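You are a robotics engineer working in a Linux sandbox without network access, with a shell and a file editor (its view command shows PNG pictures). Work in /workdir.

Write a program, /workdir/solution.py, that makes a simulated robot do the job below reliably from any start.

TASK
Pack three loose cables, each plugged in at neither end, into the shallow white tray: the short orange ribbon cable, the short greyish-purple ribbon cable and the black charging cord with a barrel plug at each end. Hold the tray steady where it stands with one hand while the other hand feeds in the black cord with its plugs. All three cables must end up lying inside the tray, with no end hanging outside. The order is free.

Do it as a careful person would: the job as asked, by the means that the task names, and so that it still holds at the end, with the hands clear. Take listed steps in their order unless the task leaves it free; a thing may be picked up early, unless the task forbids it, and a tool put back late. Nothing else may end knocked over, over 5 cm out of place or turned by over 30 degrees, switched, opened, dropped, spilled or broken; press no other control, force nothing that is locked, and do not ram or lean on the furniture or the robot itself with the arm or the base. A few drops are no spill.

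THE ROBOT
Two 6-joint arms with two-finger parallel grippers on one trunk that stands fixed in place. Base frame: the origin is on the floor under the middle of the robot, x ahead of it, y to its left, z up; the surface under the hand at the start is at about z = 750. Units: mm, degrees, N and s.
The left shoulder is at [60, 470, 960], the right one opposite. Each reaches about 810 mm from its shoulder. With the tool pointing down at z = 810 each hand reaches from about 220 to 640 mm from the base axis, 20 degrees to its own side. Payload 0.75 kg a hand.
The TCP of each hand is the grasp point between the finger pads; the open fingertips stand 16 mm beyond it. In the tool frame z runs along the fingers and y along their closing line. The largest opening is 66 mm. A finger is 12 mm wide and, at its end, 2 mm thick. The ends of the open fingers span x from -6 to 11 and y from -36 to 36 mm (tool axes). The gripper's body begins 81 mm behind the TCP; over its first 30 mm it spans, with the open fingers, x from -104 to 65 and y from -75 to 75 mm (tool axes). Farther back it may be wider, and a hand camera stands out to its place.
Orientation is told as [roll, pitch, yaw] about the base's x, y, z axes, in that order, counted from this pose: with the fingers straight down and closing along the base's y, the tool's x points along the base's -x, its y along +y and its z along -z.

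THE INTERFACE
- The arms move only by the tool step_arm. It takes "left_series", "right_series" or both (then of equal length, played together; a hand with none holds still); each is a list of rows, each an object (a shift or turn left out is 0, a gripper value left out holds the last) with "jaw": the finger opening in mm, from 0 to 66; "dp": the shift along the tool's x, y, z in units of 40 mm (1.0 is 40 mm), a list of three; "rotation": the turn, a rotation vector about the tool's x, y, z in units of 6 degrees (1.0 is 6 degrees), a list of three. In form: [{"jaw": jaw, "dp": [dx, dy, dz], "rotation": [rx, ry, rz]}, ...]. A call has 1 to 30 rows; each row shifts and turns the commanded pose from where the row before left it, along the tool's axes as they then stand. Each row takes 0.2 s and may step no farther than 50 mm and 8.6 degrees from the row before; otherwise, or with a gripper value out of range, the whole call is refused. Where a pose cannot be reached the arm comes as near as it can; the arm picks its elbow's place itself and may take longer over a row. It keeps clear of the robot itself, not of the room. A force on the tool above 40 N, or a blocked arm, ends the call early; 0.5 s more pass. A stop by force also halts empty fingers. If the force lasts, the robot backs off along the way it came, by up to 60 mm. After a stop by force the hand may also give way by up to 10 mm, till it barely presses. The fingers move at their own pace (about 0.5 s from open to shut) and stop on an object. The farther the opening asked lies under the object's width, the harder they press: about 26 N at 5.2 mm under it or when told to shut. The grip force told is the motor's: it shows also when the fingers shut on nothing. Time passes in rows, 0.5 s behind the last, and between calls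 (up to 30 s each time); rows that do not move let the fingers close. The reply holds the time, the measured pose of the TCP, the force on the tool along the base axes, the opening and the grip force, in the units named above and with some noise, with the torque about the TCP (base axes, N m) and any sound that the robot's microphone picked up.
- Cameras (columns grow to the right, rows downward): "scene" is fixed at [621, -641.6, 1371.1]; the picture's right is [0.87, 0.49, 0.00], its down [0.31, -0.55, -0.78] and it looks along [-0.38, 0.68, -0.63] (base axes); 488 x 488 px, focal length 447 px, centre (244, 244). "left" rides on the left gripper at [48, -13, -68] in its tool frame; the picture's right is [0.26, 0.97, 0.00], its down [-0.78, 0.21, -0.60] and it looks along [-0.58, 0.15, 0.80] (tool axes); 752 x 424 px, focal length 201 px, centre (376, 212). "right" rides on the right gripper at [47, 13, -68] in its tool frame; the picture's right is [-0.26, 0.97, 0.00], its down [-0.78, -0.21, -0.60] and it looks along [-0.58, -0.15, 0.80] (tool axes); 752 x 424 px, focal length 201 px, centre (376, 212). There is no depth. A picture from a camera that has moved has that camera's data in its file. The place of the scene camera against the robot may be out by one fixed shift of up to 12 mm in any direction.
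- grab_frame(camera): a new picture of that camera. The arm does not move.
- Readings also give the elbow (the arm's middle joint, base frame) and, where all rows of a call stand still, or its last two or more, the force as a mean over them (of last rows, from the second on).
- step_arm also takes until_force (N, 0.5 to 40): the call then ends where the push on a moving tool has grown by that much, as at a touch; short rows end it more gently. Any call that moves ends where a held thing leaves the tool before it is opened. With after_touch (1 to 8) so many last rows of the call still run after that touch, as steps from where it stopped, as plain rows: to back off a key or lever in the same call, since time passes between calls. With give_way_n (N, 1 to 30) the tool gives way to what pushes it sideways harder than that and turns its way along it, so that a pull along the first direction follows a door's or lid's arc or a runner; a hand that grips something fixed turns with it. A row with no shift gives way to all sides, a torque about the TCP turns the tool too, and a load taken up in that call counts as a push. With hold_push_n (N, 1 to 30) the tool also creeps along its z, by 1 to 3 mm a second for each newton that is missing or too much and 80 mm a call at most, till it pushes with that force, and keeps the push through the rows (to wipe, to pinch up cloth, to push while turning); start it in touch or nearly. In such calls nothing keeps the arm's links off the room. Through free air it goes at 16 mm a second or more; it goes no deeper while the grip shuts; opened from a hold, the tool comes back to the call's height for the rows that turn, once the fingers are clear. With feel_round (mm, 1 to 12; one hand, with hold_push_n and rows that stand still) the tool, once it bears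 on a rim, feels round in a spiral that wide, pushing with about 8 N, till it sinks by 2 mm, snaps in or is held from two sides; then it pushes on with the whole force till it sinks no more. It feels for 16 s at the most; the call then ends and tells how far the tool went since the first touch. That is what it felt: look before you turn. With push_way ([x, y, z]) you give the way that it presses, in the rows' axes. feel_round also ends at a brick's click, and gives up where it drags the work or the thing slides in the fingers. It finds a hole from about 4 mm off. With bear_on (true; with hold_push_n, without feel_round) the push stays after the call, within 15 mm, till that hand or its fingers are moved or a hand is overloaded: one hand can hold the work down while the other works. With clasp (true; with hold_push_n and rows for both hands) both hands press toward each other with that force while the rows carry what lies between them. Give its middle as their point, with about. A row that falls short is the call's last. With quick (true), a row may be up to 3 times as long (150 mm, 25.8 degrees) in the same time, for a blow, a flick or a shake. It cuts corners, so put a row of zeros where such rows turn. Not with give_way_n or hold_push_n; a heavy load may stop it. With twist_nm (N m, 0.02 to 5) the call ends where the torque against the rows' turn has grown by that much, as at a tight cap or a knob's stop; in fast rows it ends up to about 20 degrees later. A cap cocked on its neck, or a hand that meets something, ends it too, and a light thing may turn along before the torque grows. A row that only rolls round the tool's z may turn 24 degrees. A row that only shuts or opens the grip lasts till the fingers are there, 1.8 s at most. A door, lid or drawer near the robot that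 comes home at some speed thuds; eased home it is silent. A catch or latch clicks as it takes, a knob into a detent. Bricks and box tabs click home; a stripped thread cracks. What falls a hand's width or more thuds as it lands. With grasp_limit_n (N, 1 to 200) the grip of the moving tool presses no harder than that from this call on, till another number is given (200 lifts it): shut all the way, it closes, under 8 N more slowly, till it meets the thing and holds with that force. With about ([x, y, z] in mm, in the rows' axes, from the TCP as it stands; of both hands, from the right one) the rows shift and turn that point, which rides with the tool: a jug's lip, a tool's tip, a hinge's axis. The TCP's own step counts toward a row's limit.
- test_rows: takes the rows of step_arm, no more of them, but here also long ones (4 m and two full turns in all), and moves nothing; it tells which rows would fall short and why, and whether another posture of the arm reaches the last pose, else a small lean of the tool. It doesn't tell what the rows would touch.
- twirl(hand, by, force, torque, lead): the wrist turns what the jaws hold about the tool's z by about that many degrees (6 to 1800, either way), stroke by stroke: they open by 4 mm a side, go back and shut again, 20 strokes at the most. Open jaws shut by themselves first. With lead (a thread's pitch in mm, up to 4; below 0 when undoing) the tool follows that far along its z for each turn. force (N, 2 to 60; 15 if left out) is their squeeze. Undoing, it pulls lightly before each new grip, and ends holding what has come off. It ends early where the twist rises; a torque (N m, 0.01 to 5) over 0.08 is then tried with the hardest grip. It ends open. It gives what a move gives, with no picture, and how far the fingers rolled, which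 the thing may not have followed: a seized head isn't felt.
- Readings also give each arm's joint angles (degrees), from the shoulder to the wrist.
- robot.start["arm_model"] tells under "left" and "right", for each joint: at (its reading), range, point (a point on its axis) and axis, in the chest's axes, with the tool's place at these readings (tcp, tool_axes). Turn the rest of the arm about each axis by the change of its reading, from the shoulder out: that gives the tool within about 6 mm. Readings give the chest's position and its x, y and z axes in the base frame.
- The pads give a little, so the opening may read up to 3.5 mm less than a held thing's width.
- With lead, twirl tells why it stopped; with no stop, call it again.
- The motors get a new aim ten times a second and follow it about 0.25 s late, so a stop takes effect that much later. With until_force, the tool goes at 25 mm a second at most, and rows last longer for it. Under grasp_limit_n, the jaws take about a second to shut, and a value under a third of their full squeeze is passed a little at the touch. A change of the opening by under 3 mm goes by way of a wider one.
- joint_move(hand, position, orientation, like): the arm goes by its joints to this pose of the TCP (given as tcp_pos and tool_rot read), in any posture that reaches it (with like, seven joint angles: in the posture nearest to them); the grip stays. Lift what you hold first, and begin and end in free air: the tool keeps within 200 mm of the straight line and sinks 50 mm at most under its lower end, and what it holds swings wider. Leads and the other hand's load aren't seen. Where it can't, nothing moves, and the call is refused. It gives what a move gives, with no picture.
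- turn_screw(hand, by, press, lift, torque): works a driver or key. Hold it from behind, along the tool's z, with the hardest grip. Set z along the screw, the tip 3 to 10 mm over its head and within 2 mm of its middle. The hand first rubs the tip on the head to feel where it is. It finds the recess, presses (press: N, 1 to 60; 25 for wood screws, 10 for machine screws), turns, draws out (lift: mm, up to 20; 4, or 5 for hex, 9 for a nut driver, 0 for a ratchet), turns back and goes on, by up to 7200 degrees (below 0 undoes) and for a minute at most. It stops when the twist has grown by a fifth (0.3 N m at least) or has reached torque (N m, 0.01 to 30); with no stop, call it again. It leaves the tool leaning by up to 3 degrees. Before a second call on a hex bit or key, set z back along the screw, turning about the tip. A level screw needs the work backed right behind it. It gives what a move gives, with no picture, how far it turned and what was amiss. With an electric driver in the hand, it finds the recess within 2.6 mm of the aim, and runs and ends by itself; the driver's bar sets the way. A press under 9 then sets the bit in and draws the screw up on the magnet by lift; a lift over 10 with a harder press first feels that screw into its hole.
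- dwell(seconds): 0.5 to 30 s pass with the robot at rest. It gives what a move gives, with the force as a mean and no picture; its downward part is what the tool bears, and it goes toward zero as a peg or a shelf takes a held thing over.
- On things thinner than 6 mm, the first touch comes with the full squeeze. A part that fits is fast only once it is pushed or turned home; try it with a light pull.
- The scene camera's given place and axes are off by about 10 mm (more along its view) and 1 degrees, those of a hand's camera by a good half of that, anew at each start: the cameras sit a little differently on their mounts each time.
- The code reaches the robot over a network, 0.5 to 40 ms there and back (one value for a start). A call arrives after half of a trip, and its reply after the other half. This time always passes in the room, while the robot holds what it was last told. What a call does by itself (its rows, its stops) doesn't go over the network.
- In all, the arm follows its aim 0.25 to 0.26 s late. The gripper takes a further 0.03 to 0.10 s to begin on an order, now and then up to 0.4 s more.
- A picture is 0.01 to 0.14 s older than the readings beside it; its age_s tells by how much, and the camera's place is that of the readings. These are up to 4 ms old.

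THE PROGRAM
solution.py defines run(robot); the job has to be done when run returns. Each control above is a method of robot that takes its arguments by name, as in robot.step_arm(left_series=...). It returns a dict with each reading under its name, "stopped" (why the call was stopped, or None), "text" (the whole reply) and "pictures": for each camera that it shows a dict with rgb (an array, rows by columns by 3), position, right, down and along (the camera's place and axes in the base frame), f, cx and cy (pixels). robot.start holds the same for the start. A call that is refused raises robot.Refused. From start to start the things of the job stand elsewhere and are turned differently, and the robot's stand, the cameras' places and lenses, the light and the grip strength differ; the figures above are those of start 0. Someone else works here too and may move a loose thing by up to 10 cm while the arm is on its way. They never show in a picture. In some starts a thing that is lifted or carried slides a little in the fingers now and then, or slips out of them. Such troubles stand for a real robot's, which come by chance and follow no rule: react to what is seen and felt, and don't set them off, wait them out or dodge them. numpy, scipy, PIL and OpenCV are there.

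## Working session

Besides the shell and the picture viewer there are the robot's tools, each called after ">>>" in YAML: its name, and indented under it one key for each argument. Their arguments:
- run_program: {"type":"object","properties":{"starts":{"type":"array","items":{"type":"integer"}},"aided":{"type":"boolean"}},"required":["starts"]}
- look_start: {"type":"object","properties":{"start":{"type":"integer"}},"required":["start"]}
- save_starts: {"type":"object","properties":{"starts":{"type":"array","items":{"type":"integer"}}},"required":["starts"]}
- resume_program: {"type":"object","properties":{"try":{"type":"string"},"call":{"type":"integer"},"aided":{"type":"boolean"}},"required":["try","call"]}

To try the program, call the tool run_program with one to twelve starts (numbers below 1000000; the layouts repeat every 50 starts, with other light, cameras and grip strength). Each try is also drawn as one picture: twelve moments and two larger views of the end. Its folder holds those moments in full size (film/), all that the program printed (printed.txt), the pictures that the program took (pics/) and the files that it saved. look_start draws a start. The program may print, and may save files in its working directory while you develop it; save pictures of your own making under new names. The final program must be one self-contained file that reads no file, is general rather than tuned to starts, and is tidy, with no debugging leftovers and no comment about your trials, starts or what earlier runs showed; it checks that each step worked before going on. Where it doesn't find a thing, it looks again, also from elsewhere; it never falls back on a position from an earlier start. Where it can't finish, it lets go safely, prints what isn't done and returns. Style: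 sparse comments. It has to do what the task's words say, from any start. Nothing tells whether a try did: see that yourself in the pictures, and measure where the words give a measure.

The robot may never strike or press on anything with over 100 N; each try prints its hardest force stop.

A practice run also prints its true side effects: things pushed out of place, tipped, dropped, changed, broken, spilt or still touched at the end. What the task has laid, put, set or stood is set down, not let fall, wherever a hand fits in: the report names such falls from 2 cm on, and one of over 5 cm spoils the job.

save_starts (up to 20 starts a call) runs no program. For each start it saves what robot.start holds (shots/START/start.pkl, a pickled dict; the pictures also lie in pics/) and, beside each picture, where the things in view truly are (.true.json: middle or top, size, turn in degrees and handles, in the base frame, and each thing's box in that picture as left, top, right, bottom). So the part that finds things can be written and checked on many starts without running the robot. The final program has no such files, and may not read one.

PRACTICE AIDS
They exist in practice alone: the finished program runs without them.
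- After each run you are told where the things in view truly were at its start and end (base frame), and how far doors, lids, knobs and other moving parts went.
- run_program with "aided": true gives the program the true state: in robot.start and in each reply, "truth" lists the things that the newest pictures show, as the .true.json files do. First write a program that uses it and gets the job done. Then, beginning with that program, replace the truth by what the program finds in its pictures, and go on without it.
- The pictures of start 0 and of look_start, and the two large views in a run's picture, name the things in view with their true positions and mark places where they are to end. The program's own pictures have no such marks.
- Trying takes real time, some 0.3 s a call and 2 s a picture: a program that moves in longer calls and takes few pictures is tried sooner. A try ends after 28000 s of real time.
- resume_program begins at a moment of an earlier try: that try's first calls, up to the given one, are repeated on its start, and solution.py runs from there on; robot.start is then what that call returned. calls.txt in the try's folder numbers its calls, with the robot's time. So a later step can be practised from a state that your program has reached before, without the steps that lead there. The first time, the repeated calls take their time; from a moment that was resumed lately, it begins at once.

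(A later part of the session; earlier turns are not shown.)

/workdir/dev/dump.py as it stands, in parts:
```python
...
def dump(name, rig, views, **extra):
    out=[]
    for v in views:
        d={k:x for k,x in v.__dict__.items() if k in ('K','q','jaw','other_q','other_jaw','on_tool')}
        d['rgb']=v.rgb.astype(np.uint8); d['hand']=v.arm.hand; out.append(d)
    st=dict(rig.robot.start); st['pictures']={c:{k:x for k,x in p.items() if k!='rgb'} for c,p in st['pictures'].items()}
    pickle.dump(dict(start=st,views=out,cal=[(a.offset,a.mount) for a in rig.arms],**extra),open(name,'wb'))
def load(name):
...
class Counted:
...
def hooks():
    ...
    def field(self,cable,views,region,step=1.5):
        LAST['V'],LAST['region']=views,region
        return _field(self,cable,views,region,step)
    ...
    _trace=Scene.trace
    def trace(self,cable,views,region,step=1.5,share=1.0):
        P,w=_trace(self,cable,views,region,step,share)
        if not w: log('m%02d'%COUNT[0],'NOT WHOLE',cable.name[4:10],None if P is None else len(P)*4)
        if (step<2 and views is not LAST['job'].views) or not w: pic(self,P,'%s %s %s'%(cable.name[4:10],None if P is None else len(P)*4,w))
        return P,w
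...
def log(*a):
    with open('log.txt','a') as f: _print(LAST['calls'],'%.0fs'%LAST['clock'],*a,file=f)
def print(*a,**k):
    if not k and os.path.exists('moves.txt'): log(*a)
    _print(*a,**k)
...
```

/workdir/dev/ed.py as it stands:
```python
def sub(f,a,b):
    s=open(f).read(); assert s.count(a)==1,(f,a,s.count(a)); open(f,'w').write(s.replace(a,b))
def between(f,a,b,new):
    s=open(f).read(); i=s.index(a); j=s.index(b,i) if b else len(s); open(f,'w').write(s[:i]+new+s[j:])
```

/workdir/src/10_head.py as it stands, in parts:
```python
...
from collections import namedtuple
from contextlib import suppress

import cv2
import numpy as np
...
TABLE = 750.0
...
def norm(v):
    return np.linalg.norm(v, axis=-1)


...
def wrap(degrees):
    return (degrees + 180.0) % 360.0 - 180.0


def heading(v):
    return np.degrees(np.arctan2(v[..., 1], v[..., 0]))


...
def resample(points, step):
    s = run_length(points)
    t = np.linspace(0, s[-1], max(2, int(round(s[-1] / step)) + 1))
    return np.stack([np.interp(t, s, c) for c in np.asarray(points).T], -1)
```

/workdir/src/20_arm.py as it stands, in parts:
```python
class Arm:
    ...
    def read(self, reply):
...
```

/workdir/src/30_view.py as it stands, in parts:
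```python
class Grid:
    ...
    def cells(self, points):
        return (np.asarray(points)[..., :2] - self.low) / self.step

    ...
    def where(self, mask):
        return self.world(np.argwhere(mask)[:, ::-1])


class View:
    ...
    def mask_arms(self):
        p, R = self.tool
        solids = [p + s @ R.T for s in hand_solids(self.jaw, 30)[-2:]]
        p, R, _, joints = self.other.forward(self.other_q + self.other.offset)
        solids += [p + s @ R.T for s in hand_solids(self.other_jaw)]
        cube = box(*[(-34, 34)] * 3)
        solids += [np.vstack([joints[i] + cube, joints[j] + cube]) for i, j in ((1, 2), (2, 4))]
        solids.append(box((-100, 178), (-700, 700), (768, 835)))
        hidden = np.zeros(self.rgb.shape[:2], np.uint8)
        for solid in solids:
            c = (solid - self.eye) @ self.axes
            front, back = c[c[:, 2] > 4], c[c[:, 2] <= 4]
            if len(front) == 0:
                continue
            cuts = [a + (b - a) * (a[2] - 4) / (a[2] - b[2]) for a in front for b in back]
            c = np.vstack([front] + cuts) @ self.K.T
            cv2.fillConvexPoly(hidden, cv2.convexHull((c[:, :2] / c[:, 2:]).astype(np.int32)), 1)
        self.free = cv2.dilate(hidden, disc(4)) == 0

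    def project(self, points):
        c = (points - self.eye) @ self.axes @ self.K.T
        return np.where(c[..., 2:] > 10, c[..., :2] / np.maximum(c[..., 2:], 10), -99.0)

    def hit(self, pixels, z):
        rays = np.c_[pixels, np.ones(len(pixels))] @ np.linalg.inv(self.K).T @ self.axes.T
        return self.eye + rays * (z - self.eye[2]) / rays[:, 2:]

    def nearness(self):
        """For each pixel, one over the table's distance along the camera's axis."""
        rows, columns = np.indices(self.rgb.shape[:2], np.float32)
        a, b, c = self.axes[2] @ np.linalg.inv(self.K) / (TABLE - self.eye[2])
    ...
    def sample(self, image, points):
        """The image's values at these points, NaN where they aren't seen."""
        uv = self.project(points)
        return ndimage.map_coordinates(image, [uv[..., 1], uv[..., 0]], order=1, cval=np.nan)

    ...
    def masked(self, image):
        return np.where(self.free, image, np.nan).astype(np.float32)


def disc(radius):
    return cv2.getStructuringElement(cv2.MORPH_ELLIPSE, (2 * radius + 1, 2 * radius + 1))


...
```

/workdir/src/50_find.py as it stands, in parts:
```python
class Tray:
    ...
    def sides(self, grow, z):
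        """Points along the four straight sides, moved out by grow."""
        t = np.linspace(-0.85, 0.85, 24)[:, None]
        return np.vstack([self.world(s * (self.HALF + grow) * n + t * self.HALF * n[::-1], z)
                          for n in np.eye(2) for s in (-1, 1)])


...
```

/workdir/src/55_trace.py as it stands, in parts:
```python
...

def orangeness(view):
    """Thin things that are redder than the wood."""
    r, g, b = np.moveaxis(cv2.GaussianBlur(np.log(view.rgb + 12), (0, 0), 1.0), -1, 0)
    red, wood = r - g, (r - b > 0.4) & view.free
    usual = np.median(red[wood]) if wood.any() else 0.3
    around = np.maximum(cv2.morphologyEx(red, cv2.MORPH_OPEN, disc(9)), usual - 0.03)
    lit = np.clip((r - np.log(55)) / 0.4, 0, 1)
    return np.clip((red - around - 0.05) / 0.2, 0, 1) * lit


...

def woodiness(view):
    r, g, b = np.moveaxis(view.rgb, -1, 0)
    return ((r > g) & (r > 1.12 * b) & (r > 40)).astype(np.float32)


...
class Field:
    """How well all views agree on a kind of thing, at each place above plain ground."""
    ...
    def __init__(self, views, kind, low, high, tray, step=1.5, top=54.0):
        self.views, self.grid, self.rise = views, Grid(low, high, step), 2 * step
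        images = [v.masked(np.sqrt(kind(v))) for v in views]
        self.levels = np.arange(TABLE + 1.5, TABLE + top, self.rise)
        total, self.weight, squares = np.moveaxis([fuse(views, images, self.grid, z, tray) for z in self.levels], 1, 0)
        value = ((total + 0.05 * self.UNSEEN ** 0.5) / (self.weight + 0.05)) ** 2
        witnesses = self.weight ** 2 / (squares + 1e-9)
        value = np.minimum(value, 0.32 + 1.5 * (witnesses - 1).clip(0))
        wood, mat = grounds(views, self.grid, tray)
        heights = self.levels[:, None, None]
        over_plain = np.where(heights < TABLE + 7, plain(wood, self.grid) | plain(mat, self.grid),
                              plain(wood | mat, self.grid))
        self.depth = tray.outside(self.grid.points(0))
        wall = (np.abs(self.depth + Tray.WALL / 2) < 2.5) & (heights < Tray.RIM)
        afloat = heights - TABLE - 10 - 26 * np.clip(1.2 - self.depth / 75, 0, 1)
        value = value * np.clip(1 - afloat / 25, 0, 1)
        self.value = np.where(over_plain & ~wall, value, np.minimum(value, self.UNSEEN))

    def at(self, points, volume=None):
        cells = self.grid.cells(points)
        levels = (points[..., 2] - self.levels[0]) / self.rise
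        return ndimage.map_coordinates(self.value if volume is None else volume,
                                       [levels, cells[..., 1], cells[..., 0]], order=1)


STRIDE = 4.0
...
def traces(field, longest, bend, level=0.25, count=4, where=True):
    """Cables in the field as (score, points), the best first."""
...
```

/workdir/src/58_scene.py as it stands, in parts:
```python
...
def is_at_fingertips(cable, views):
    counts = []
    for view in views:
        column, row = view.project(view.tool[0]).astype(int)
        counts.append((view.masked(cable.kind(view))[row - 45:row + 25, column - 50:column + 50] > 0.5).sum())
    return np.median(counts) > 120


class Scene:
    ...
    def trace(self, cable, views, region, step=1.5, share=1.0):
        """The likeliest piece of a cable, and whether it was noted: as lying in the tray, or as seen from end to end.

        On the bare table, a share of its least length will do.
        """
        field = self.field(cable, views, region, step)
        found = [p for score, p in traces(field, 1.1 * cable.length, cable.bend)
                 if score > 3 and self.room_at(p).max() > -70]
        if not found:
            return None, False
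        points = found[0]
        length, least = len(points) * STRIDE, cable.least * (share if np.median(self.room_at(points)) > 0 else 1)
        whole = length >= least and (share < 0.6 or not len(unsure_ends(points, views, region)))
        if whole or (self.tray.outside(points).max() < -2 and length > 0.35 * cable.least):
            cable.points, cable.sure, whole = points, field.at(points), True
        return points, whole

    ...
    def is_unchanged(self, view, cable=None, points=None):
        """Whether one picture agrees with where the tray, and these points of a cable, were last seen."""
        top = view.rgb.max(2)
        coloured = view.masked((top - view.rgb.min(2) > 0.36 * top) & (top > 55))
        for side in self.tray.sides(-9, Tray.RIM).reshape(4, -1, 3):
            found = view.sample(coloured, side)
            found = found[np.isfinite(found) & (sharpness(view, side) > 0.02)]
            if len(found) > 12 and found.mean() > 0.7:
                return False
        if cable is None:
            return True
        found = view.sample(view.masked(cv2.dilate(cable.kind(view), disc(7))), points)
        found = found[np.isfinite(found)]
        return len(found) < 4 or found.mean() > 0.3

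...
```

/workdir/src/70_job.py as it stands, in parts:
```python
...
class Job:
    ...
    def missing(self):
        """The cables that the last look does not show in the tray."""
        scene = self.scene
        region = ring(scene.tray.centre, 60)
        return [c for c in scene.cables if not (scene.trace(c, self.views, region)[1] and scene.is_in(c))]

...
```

View /workdir/v/s.png

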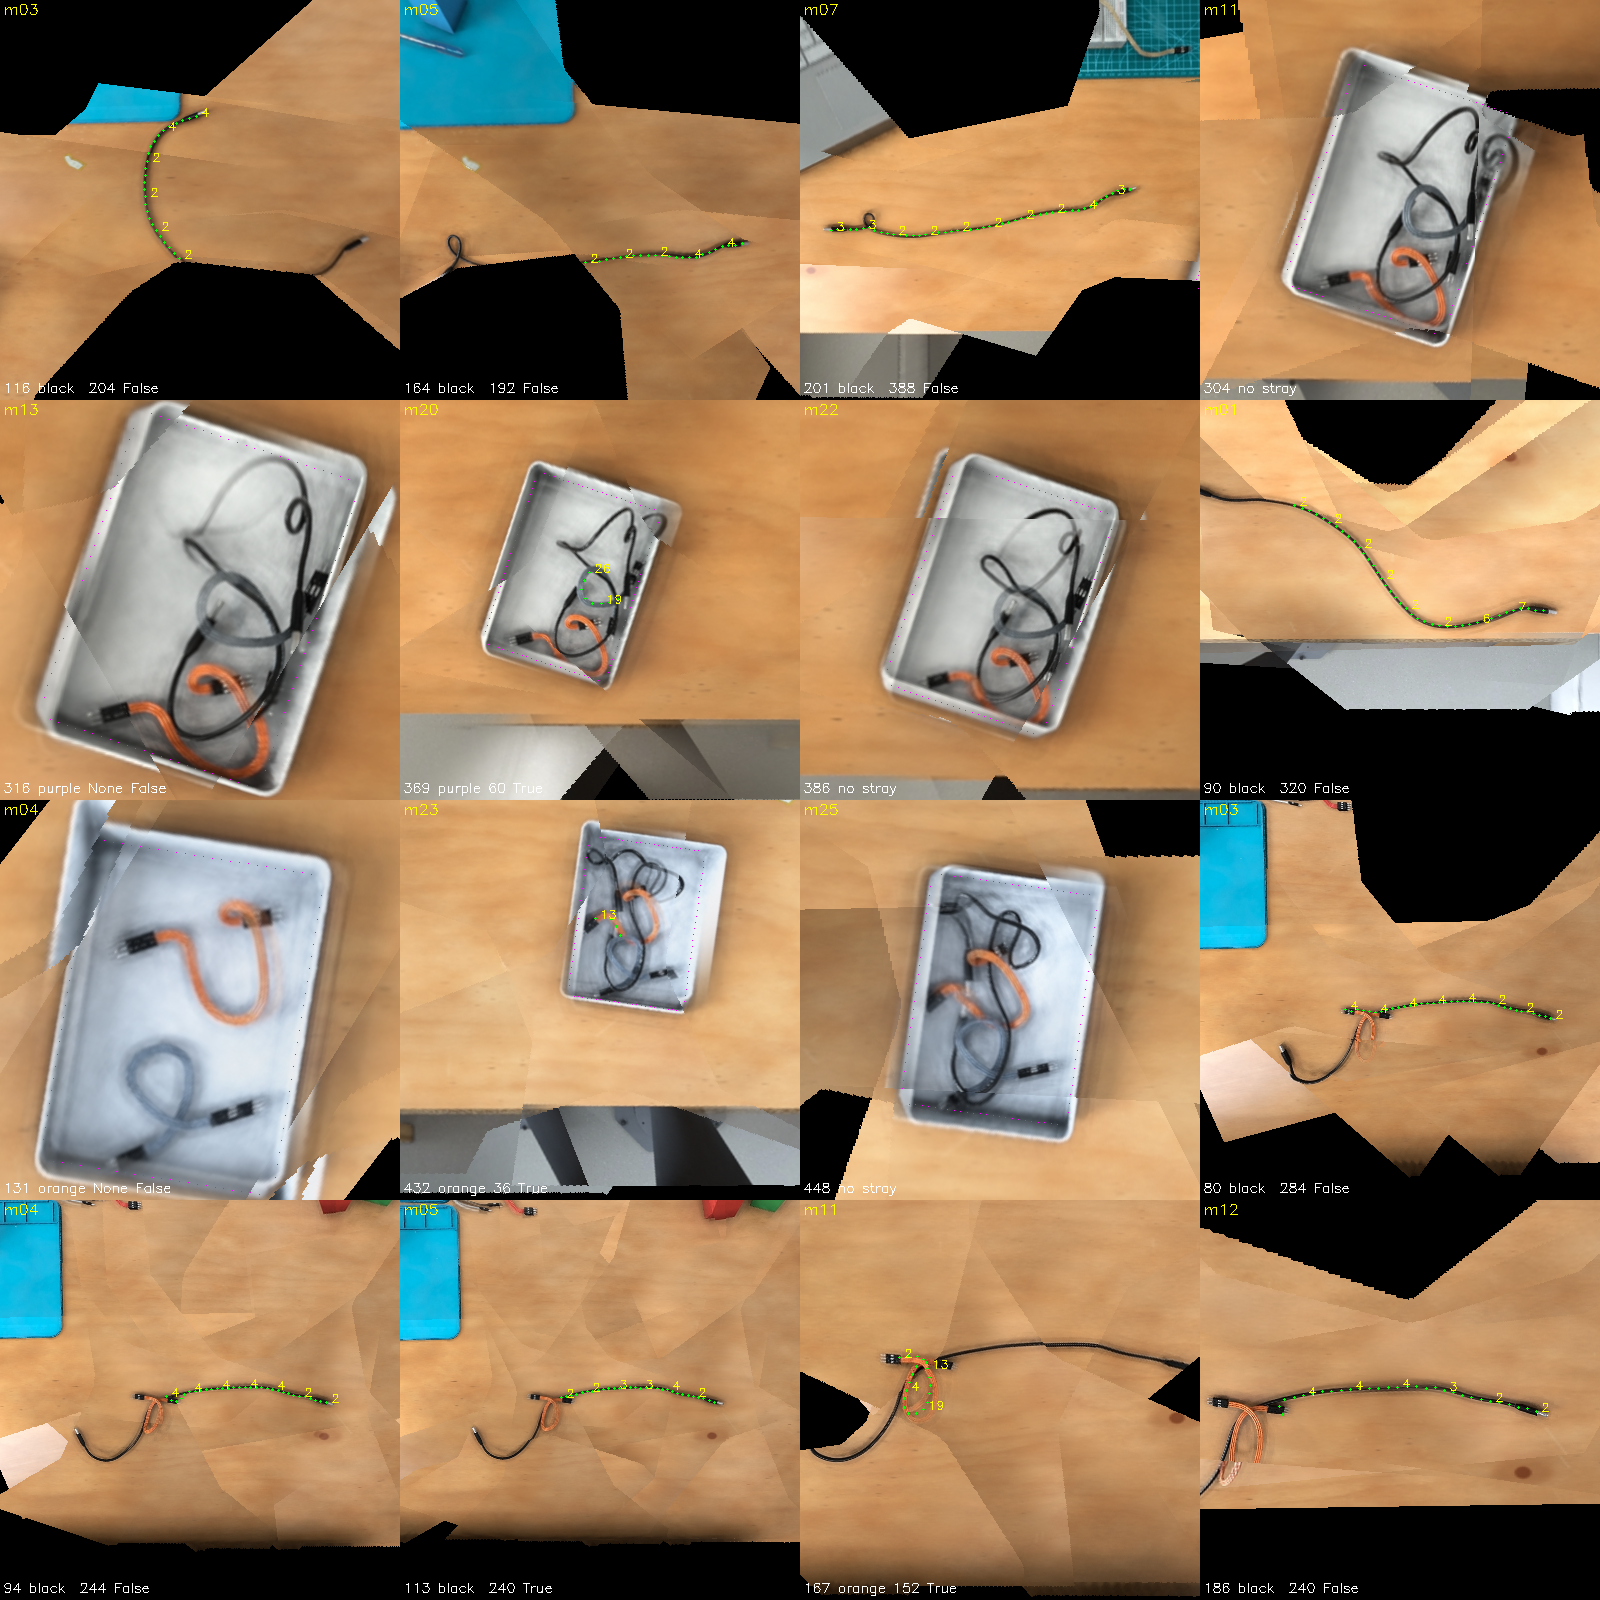

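```bash
cd /workdir; cat > dev/t_det.py <<'E'
import sys,glob
exec(''.join(open(f).read() for f in sorted(glob.glob('/workdir/src/*.py')))+open('/workdir/dev/dump.py').read())
rows=[]
for a in sys.argv[1:]:
    f,k=a.split(':'); rig,V,D=load(f); tray=Tray(*D['tray']); kind={'o':orangeness,'p':purpleness,'d':darkness}[k]
    T=[]
    for v in V[:4]:
        if hasattr(v,'outline'): v.outline(tray)
        c=v.project(tray.centre).astype(int); M=np.float32([[1,0,100-c[0]],[0,1,100-c[1]]])
        T+=[cv2.warpAffine(x.astype(np.uint8),M,(200,200)) for x in (v.rgb[...,::-1],np.dstack([np.nan_to_num(v.masked(kind(v)))*255]*3))]
    rows.append(np.hstack(T+[np.zeros((200,200,3),np.uint8)]*(8-len(T))))
cv2.imwrite('v/s.png',np.vstack(rows))
E
python dev/t_det.py runs/016_start3/v04.pkl:o runs/016_start2/v13.pkl:p runs/016_start2/v18.pkl:p runs/016_start3/v20.pkl:p runs/016_start4/v08.pkl:p
```

```text
(no output)
```

View /workdir/v/s.png

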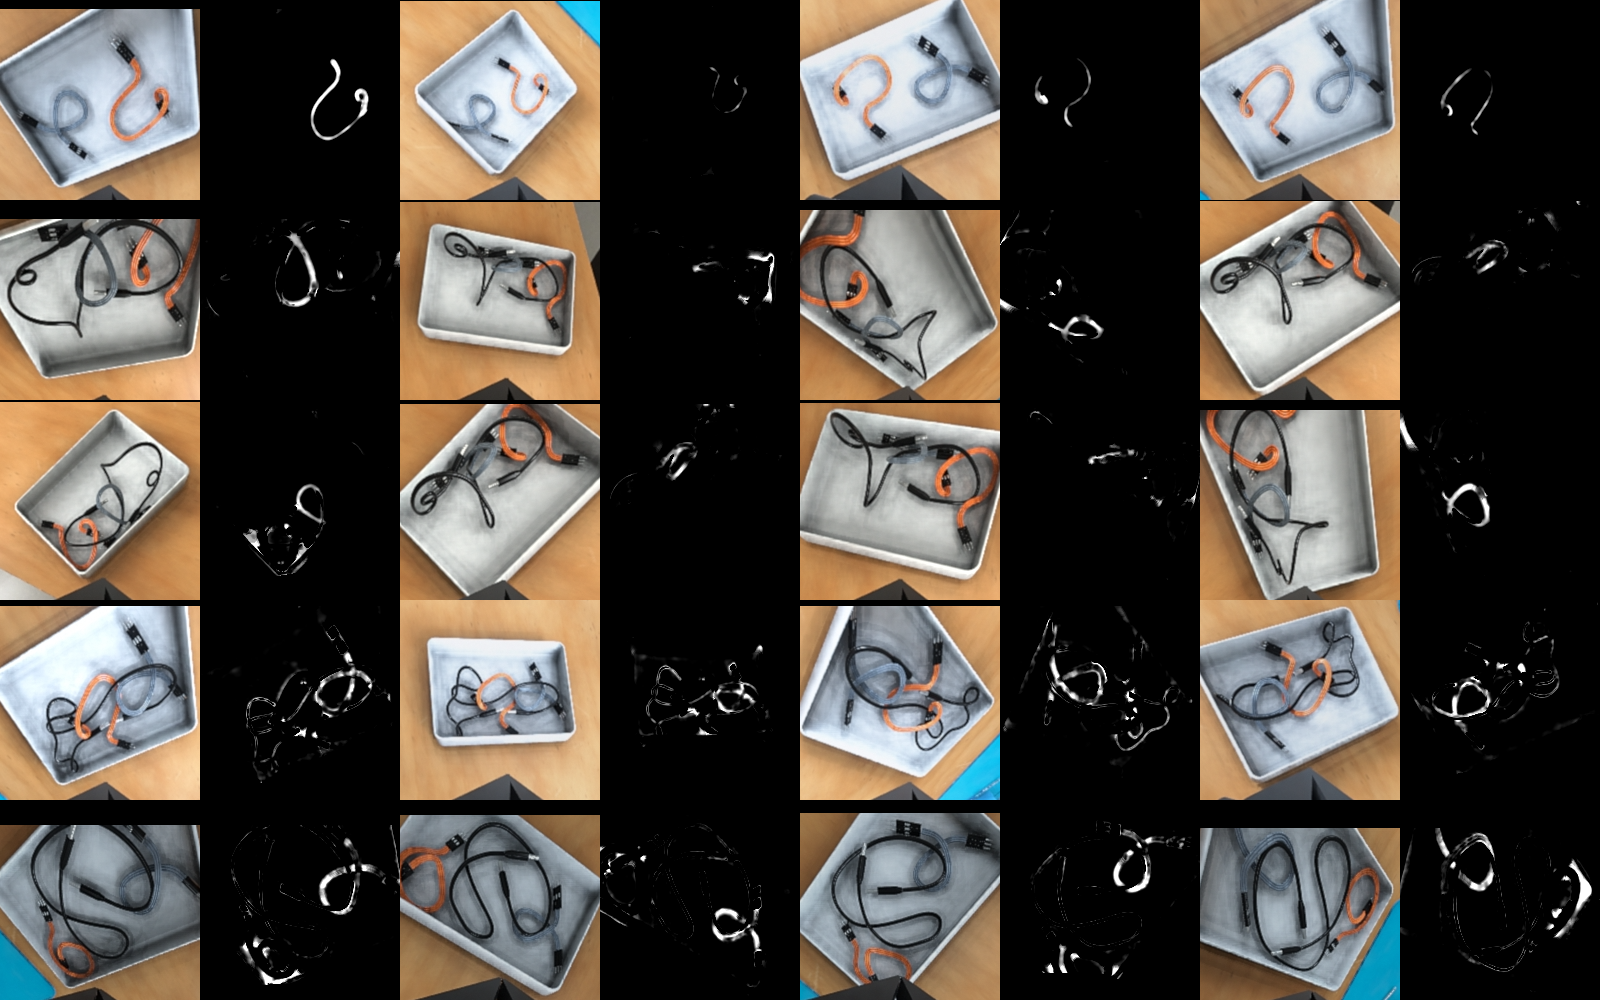

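```bash
cd /workdir; python - <<'E'
exec(open('dev/ed.py').read())
F='src/30_view.py'
sub(F,"""        self.free = cv2.dilate(hidden, disc(4)) == 0
""","""        self.free = cv2.dilate(hidden, disc(4)) == 0
        self.on_tray = np.zeros_like(self.free)

    def outline(self, tray):
        pixels = self.project(np.vstack([tray.sides(-2, z) for z in (TABLE + 1, tray.RIM)]))
        inside = np.zeros(self.free.shape, np.uint8)
        if (pixels != -99).all():
            cv2.fillConvexPoly(inside, cv2.convexHull(pixels.astype(np.int32)), 1)
        self.on_tray = (inside > 0) & self.free

    def usual(self, image, where):
        return np.median(image[where]) if where.any() else 0.0
""")
sub(F,"""
    def usual(self, image, where):
        return np.median(image[where]) if where.any() else 0.0
""","")
F='src/55_trace.py'
between(F,"def orangeness","def woodiness",'''def usual(image, where, otherwise):
    return np.median(image[where]) if where.any() else otherwise


def orangeness(view):
    """Thin things that are redder than the wood or the tray."""
    r, g, b = np.moveaxis(cv2.GaussianBlur(np.log(view.rgb + 12), (0, 0), 1.0), -1, 0)
    red = r - g
    least = np.where(view.on_tray, usual(red, view.on_tray, 0) + 0.08, usual(red, (r - b > 0.4) & view.free, 0.3) - 0.03)
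    ground = np.maximum(cv2.morphologyEx(red, cv2.MORPH_OPEN, disc(9)), least)
    return np.clip((red - ground - 0.05) / 0.2, 0, 1) * np.clip((r - np.log(55)) / 0.4, 0, 1)


def purpleness(view):
    """Thin bluish-grey things, darker than their ground but not black; they stand out less on grey than on wood."""
    r, g, b = np.moveaxis(cv2.GaussianBlur(np.log(view.rgb + 12), (0, 0), 1.0), -1, 0)
    ground = cv2.morphologyEx(b - r, cv2.MORPH_OPEN, disc(7))
    ground = np.where(view.on_tray, np.maximum(ground, usual(b - r, view.on_tray, 0) - 0.02), ground)
    warmth = (-ground).clip(0, 0.8)
    blue = (b - r - ground) / (0.11 + 0.55 * warmth)
    dim_red, dim_blue = (cv2.morphologyEx(c, cv2.MORPH_CLOSE, disc(7)) - c for c in (r, b))
    return (np.clip((blue - 0.2) / 0.8, 0, 1) * np.clip((0.35 - (g - r)) / 0.15, 0, 1)
            * np.clip(dim_red / 0.25, 0, 1) * np.clip((0.8 - 0.7 * warmth - dim_blue) / 0.15, 0, 1))


''')
sub(F,"""        images = [v.masked(np.sqrt(kind(v))) for v in views]
""","""        for view in views:
            view.outline(tray)
        images = [v.masked(np.sqrt(kind(v))) for v in views]
""")
sub('src/58_scene.py',"""            return True
        found = view.sample(""","""            return True
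        view.outline(self.tray)
        found = view.sample(""")
E
python dev/t_det.py runs/016_start3/v04.pkl:o runs/016_start2/v13.pkl:p runs/016_start3/v20.pkl:p runs/016_start4/v08.pkl:p; cp v/s.png v/s1.png
cat > dev/t_f.py <<'E'
import sys,glob
exec(''.join(open(f).read() for f in sorted(glob.glob('/workdir/src/*.py')))+open('/workdir/dev/dump.py').read())
T=[]
for a in sys.argv[1:]:
    f,k=a.split(':'); rig,V,D=load(f); tray=Tray(*D['tray']); kind,L,b={'o':(orangeness,140,40),'p':(purpleness,140,40),'d':(darkness,430,32)}[k]
    R=D['region']; t=time.time(); F=Field(V,kind,R.min(0)-60,R.max(0)+60,tray); t1=time.time(); tr=traces(F,1.1*L,b)
    print(a,len(V),[(round(s,1),len(p)*4) for s,p in tr],'%.1f %.1f'%(t1-t,time.time()-t1))
    im=np.dstack([(F.value.max(0)*255).clip(0,255).astype(np.uint8)]*3); im=cv2.resize(im,None,fx=3,fy=3)
    for (s,p),col in zip(tr[:3],((0,255,0),(0,0,255),(255,100,0))):
        for q in p: cv2.circle(im,tuple(int(x) for x in F.grid.cells(q)*3+1),1,col,-1)
    P=np.vstack([p for s,p in tr[:2]]) if tr else R; lo=np.maximum(F.grid.cells(P.min(0)-25)*3,0).astype(int); hi=(F.grid.cells(P.max(0)+25)*3).astype(int)
    im=im[lo[1]:hi[1],lo[0]:hi[0]].transpose(1,0,2)[::-1,::-1]; s=min(800/im.shape[1],400/im.shape[0]); im=cv2.resize(im,None,fx=s,fy=s)
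    c=np.zeros((400,800,3),np.uint8); c[:im.shape[0],:im.shape[1]]=im; T.append(c)
T+=[T[0]*0]*(len(T)%2)
cv2.imwrite('v/s.png',np.vstack([np.hstack(T[i:i+2]) for i in range(0,len(T),2)]))
E
python dev/t_f.py runs/016_start7/v03.pkl:d runs/016_start7/v04.pkl:d runs/016_start7/v12.pkl:d runs/016_start2/v13.pkl:p
```

```text
runs/016_start7/v03.pkl:d 6 [(np.float64(34.0), 284), (np.float64(33.0), 244), (np.float64(17.2), 200), (np.float64(0.5), 12)] 2.1 1.8
runs/016_start7/v04.pkl:d 12 [(np.float64(30.8), 244), (np.float64(20.1), 192), (np.float64(1.3), 24)] 4.6 1.4
runs/016_start7/v12.pkl:d 4 [(np.float64(31.1), 240), (np.float64(31.0), 240), (np.float64(30.8), 288), (np.float64(2.5), 84)] 1.1 2.3
runs/016_start2/v13.pkl:p 4 [(np.float64(0.9), 12), (np.float64(0.4), 16), (np.float64(0.3), 20), (np.float64(-0.1), 8)] 0.8 0.7
```

View /workdir/v/s1.png

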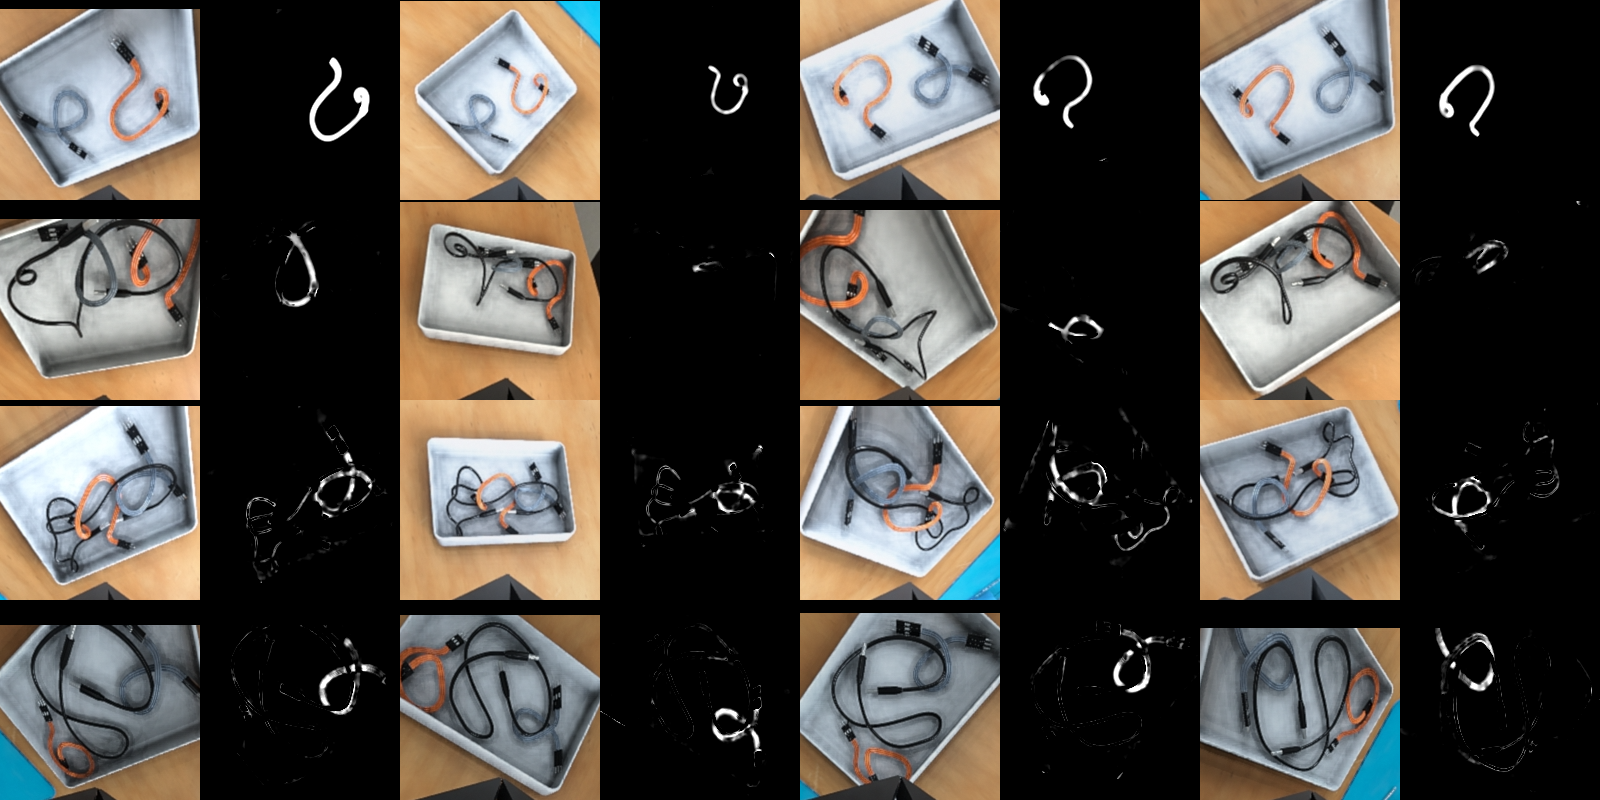

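View /workdir/v/s.png

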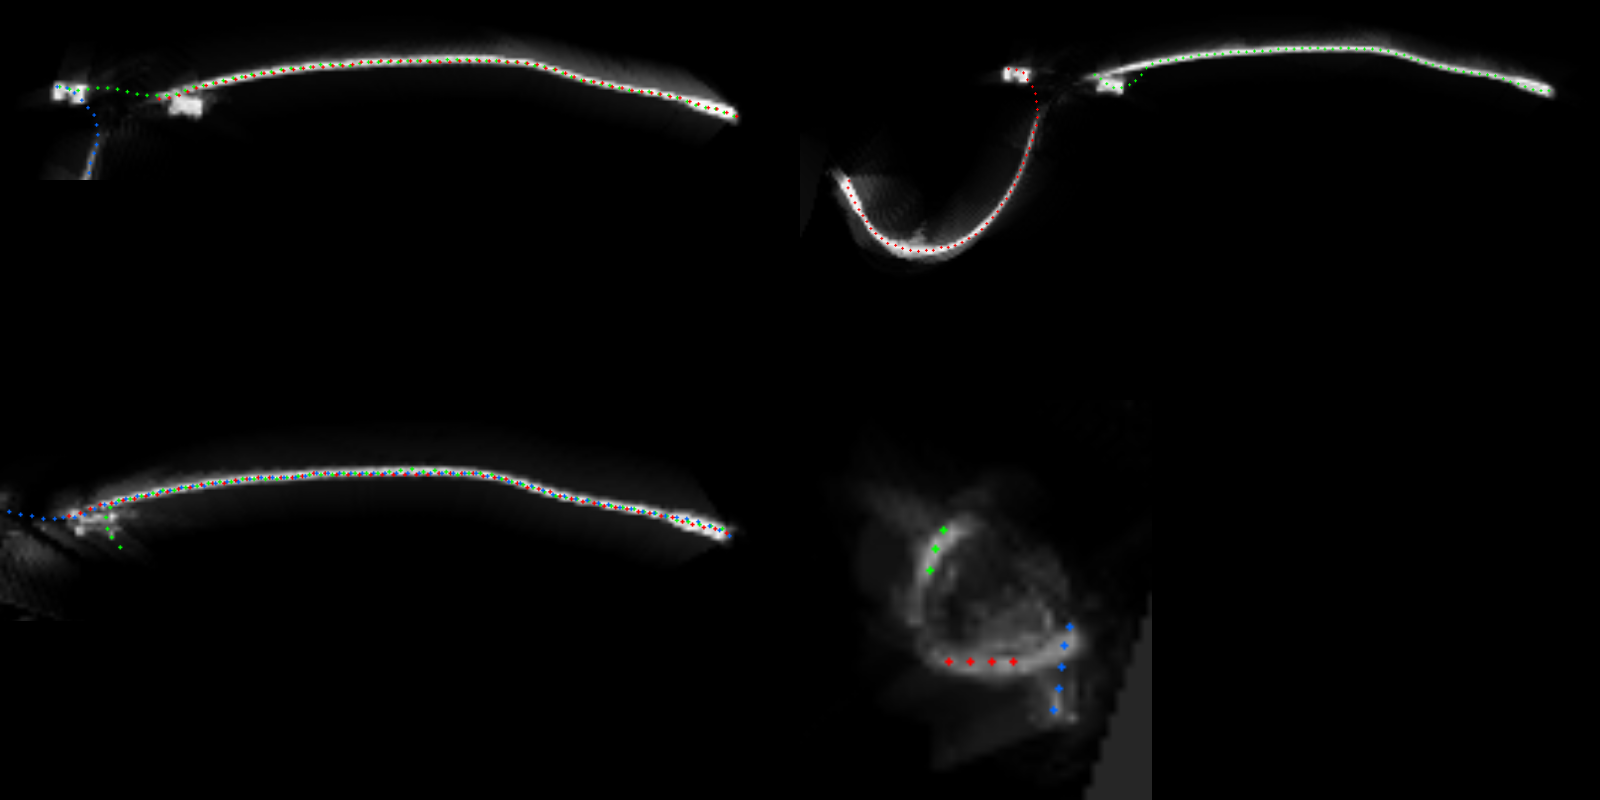

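```bash
cd /workdir; python - <<'E'
exec(open('dev/ed.py').read())
F='src/55_trace.py'
s=open(F).read()
s+='''

def bridged(field, pieces, longest, level):
    """The first piece, joined to another across a gap where something covers the cable, if that makes sense."""
    first = pieces[0]
    best = ((field.at(first) - level).sum() + 3, first)
    apart = [p for p in pieces[1:] if len(p) > 8 and np.median(cKDTree(first).query(p)[0]) > 10]
    for a, b in ((first[::s], p[::t]) for p in apart for s in (1, -1) for t in (1, -1)):
        before, after = np.cumsum(field.at(a) - level), np.cumsum(field.at(b[::-1]) - level)[::-1]
        for i, j in product(range(max(3, len(a) - 18), len(a)), range(min(18, len(b) - 3))):
            gap = b[j] - a[i]
            bends = wrap(heading(np.array([a[i] - a[i - 3], b[j + 3] - b[j]])) - heading(gap))
            score = before[i] + after[j] - 0.05 * norm(gap) - ((bends / 35) ** 2).sum()
            if score > best[0] and norm(gap) < 55 and (i + len(b) - j) * STRIDE + norm(gap) < longest:
                best = (score, resample(np.vstack([a[:i + 1], b[j:]]), STRIDE))
    return best[1]
'''
open(F,'w').write(s)
sub('src/10_head.py',"from contextlib import suppress\n","from contextlib import suppress\nfrom itertools import product\n")
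F='src/58_scene.py'
sub(F,"share=1.0):","share=1.0, level=0.25):")
sub(F,"traces(field, 1.1 * cable.length, cable.bend)\n","traces(field, 1.1 * cable.length, cable.bend, level)\n")
sub(F,"        points = found[0]\n","        points = bridged(field, found, 1.1 * cable.length, level)\n")
sub('src/70_job.py',"scene.trace(c, self.views, region)[1]","scene.trace(c, self.views, region, level=0.13)[1]")
sub('dev/dump.py',"step=1.5,share=1.0):\n        P,w=_trace(self,cable,views,region,step,share)","step=1.5,share=1.0,level=0.25):\n        P,w=_trace(self,cable,views,region,step,share,level)")
sub('dev/t_f.py',"tr=traces(F,1.1*L,b)","lv=0.13 if len(k)>1 else 0.25; tr=traces(F,1.1*L,b,lv); tr[0]=(tr[0][0],bridged(F,[p for s,p in tr if s>3] or [tr[0][1]],1.1*L,lv))")
sub('dev/t_f.py',"(darkness,430,32)}[k]","(darkness,430,32)}[k[0]]")
sub('dev/t_f.py',"round(s,1)","float(round(s,1))")
sub('dev/t_f.py',"tr[0]=(tr[0][0],","tr=tr or [(0,R[:2])]; tr[0]=(tr[0][0],")
E
python dev/t_f.py runs/016_start7/v03.pkl:d runs/016_start7/v04.pkl:d  runs/016_start2/v13.pkl:pp runs/016_start2/v18.pkl:pp runs/016_start2/v01.pkl:oo runs/016_start2/v02.pkl:dd runs/016_start3/v20.pkl:oo runs/016_start3/v20.pkl:dd
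```

```text
runs/016_start7/v03.pkl:d 6 [(34.0, 440), (33.0, 244), (17.2, 200), (0.5, 12)] 2.7 2.4
runs/016_start7/v04.pkl:d 12 [(30.8, 428), (20.1, 192), (1.3, 24)] 5.8 1.4
runs/016_start2/v13.pkl:pp 4 [(3.3, 56), (0.6, 24), (0.1, 8), (-0.0, 8)] 0.8 1.5
runs/016_start2/v18.pkl:pp 4 [(3.5, 64), (1.0, 56), (0.7, 16), (0.5, 20)] 0.8 1.6
runs/016_start2/v01.pkl:oo 4 [(0.0, 8)] 0.7 0.0
runs/016_start2/v02.pkl:dd 4 [(5.2, 120), (4.4, 92), (0.7, 16), (0.3, 12)] 0.9 1.4
runs/016_start3/v20.pkl:oo 4 [(24.9, 156), (21.2, 156), (20.8, 156)] 0.8 1.5
runs/016_start3/v20.pkl:dd 4 [(21.5, 328), (19.1, 308), (15.6, 244), (6.0, 96)] 0.8 4.6
```

View /workdir/v/s.png

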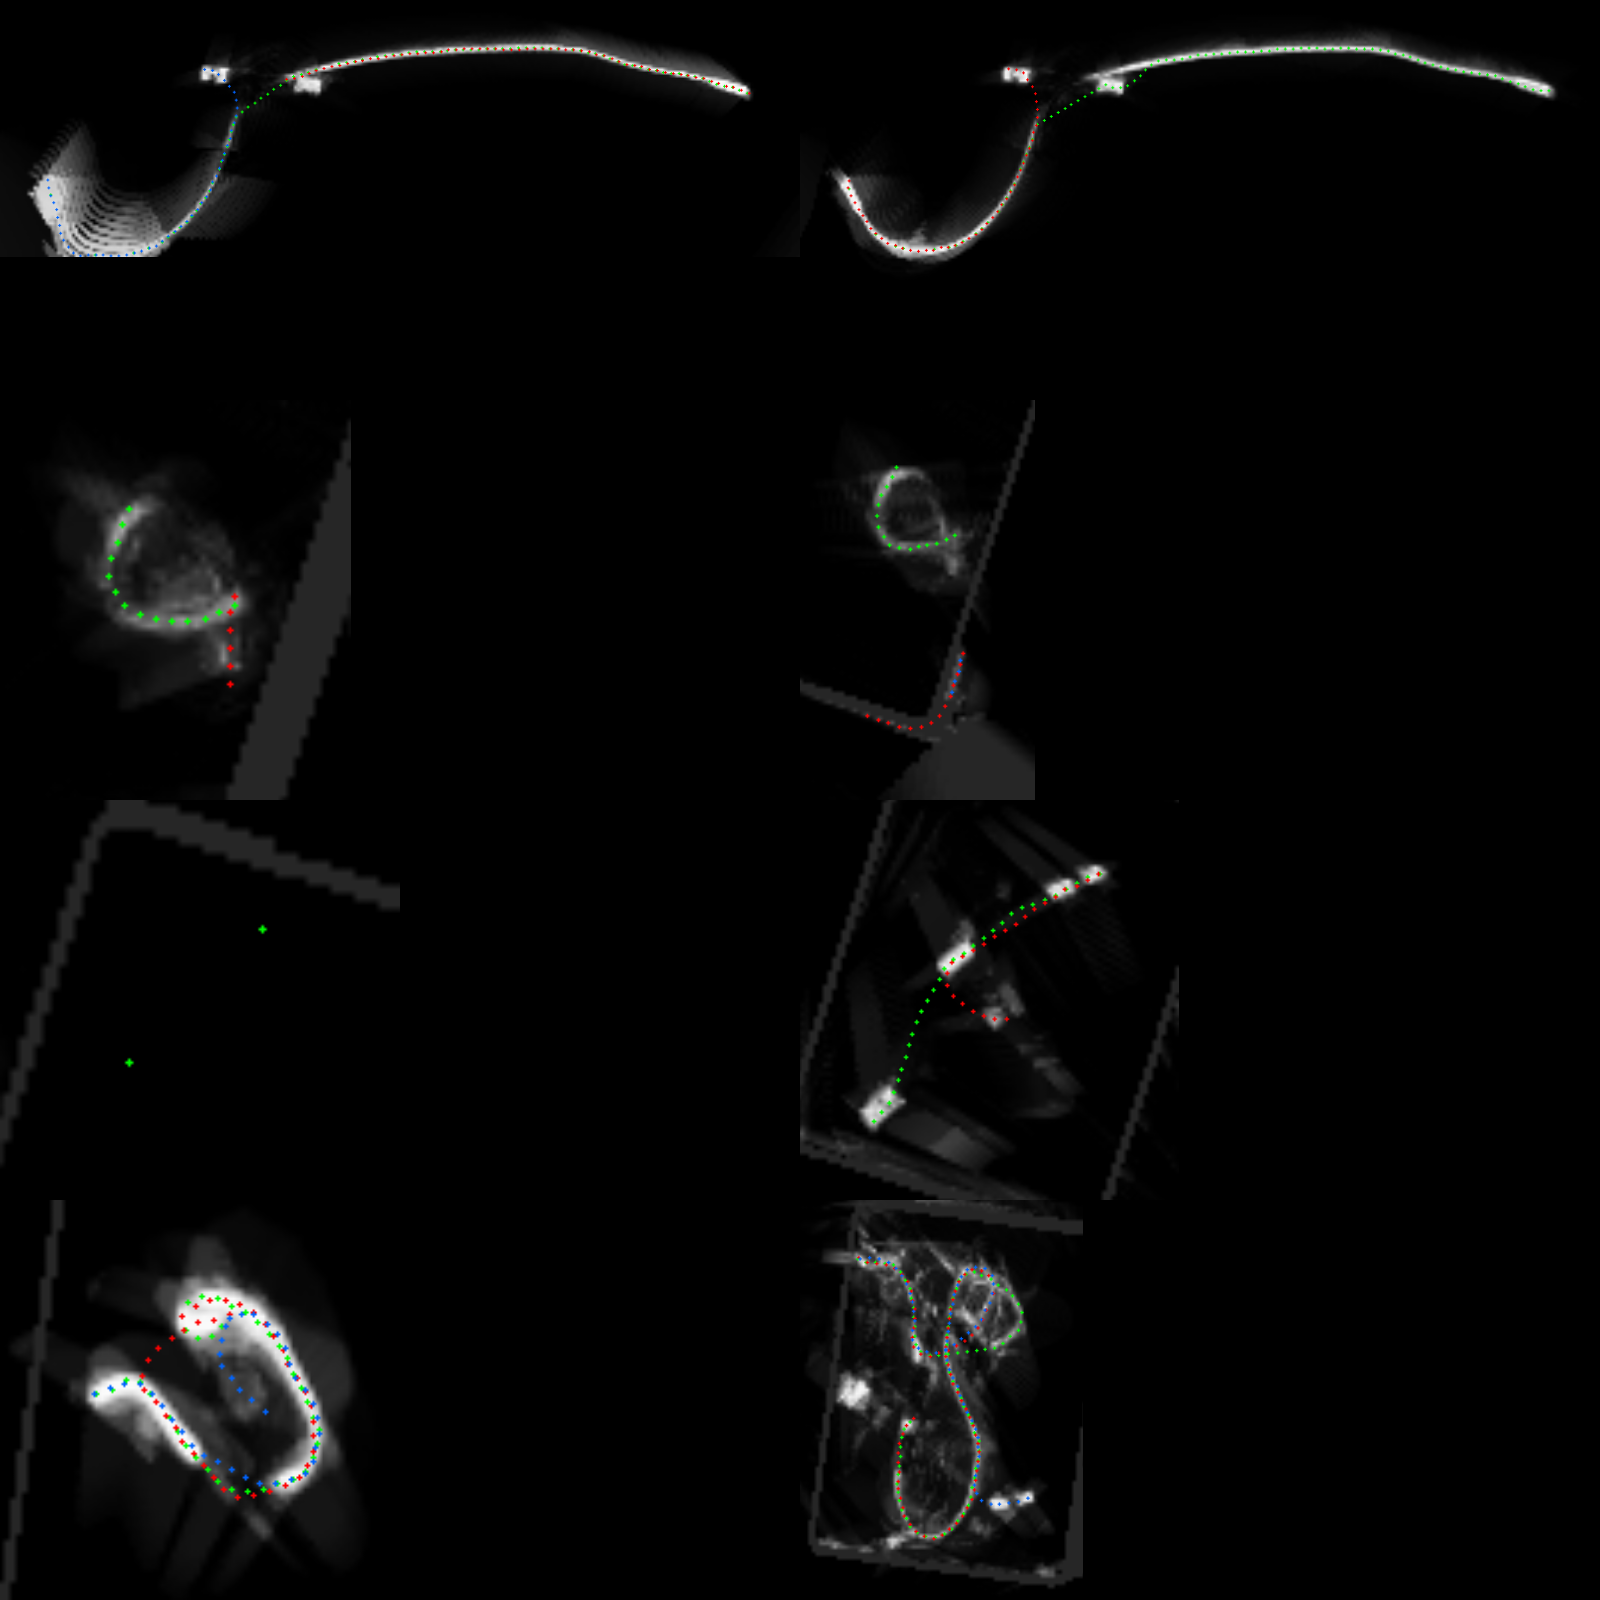

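```bash
cd /workdir; cat > dev/t_tm.py <<'E'
import sys,glob,pickle,numpy as np
for d in sys.argv[1:]:
    fs=sorted(glob.glob(d+'/stage_*.pkl'),key=lambda f:int(f.split('stage_')[1].split('_')[0])); t0=None; o=[]
    for f in fs[:12]:
        D=pickle.load(open(f,'rb')); t=np.array(D['tray']); t0=t if t0 is None else t0
        o.append('(%.0f,%.0f,%.0f) %s'%(*(t-t0),D['name']))
    print(d[5:],' '.join(o))
E
python dev/t_tm.py runs/016*; awk '$1>=18 && $1<=26' runs/016_start7/moves.txt | cut -c1-120;  awk '$1>=133 && $1<=145' runs/016_start4/moves.txt | cut -c1-120; awk '$1>=268 && $1<=281' runs/016_start3/moves.txt | cut -c1-120
```

```text
016_start2 (0,0,0) stow (1,0,-0) stow (1,1,0) stow (-6,4,-0) fetch (-6,4,-0) fetch (-6,4,-0) fetch (-6,4,-0) hold (-6,4,-0) feed (-6,3,-1) feed (-5,3,-1) feed
016_start3 (0,0,0) stow (-2,1,-0) untangle (-2,1,-0) stow (-4,8,0) fetch (-4,8,0) fetch (-4,8,0) hold (-4,8,0) feed (-4,10,2) feed (-5,11,2) feed (-5,11,1) feed
016_start4 (0,0,0) stow (1,0,0) stow (-6,-1,0) fetch (-6,-1,0) fetch (-6,-1,0) hold (-6,-1,0) feed (-7,-1,1) feed (-8,-1,1) feed (-6,-2,1) feed
016_start7 (0,0,0) stow (10,2,0) untangle (10,2,0) untangle (10,2,1) untangle (10,2,0) untangle (10,2,0) untangle (10,2,1) untangle (9,2,0) untangle (9,2,1) untangle
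18 l 23 goal [269.9 152.6 760.1] err [1.3 1.2 0.8] F [-9.9 10.4  3.7] w 0.0  
19 l 3 goal [269.9 152.6 757.6] err [ 2.2 -0.1  0.2] F [-5.2  5.7  6.6] w 0.0  
20 l 3 goal [269.9 152.6 755.1] err [ 3.2 -1.5  1.4] F [-2.3  1.   5.5] w 0.0  
21 l 3 goal [269.9 152.6 752.6] err [ 4.1 -1.7  3.5] F [ 0.4 -1.7 10. ] w 0.0  
22 l 1 goal [274.  150.9 756.2] err [0.  0.  0.1] F [ 1.5 -3.9 -0.8] w 0.0  
23 l 2 goal [274.  150.9 756.2] err [ 0.6 -0.1  1. ] F [ 1.8 -4.1 -1.3] w 16.7  
24 l 5 goal [274.4 150.9 772.2] err [ 2.4  1.2 -0.2] F [-3.4  1.7 -9.7] w 17.0  
25 l 5 goal [277.4 151.1 818. ] err [ 1.4  1.  -0.2] F [ -3.4   0.8 -10. ] w 17.0  
26 l 8 goal [270.  149.7 877.1] err [0.3 0.5 0.4] F [-8.1 14.7 -0.6] w 0.0  
133 l 11 goal [298.3 255.8 859.2] err [-1.6 -0.1  3. ] F [ 0.6  1.8 -7.3] w 0.0  
135 l 7 goal [310.  390.9 857.4] err [ 0.8 -3.6  2.6] F [14.7 -1.4 -6.1] w 0.0  
137 l 9 goal [340. 380. 930.] err [-0.3 -0.6  1.7] F [-1.4  0.8 -9.9] w 0.0  
138 r 21 goal [329.8  -2.9 811.9] err [-0.5 -1.9 -2.6] F [-7.4 -9.3  4.4] w 21.9  
140 r 5 goal [331.   20.1 785.6] err [-0.1 -0.8 -1.2] F [ -5.4 -11.    6.5] w 21.9  
141 r 6 goal [331.   20.1 767.6] err [-1.   0.3  0.6] F [-7.1 -8.5  9. ] w 21.9  
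142 r 1 goal [330.1  20.4 768.2] err [ 0.3 -0.1  0.2] F [ 4.2  5.4 -4.5] w 21.9  
143 r 5 goal [330.1  20.4 768.2] err [ 1.2 -1.1  0.3] F [3.1 3.5 0.1] w 2.5 {'grasp_limit_n': 8} 
144 r 1 goal [330.1  20.4 768.2] err [ 1.2 -1.1  0.4] F [4.2 4.4 0.4] w 2.1 {'grasp_limit_n': 200} 
145 l 17 goal [321.2 140.9 805. ] err [ 1.5 -0.9  1.4] F [-9.5 12.2  2.6] w 17.3  
268 l 14 goal [352.3 567.2 871.3] err [-3.3 -2.9 -1.1] F [12.   8.2 -2.4] w 0.1  
270 l 10 goal [313.9 335.8 862.2] err [ 0.8 -2.   2.6] F [14.1 -0.6 -3.4] w 0.1  
272 l 11 goal [325.9 257.  865.1] err [1.8 0.5 1.2] F [-10.1  10.4  -0.3] w 0.1  
274 l 7 goal [340. 380. 930.] err [ 1.7 -2.8  0.5] F [12.7 -4.3  1.4] w 0.1  
275 r 22 goal [328.1  76.6 811.9] err [0.2 1.2 0.9] F [ -7.6 -12.5   5.8] w 22.3  
277 r 5 goal [331.8  99.4 785.6] err [1.1 0.1 1.2] F [ -6.4 -13.2   7. ] w 22.3  
278 r 6 goal [331.8  99.4 767.6] err [0.4 2.3 1.2] F [ -7.  -11.4   8.6] w 22.3  
279 r 1 goal [332.1 101.7 768.7] err [-0.   0.3 -0. ] F [-1.9 -5.1  1.5] w 22.3  
280 r 5 goal [332.1 101.7 768.7] err [-0.4  0.7  0.6] F [-2.8 -2.1  1.1] w 2.6 {'grasp_limit_n': 8} 
281 r 1 goal [332.1 101.7 768.7] err [0.2 1.2 1.5] F [ 0.7 -2.7 -0.4] w 2.1 {'grasp_limit_n': 200} 
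```

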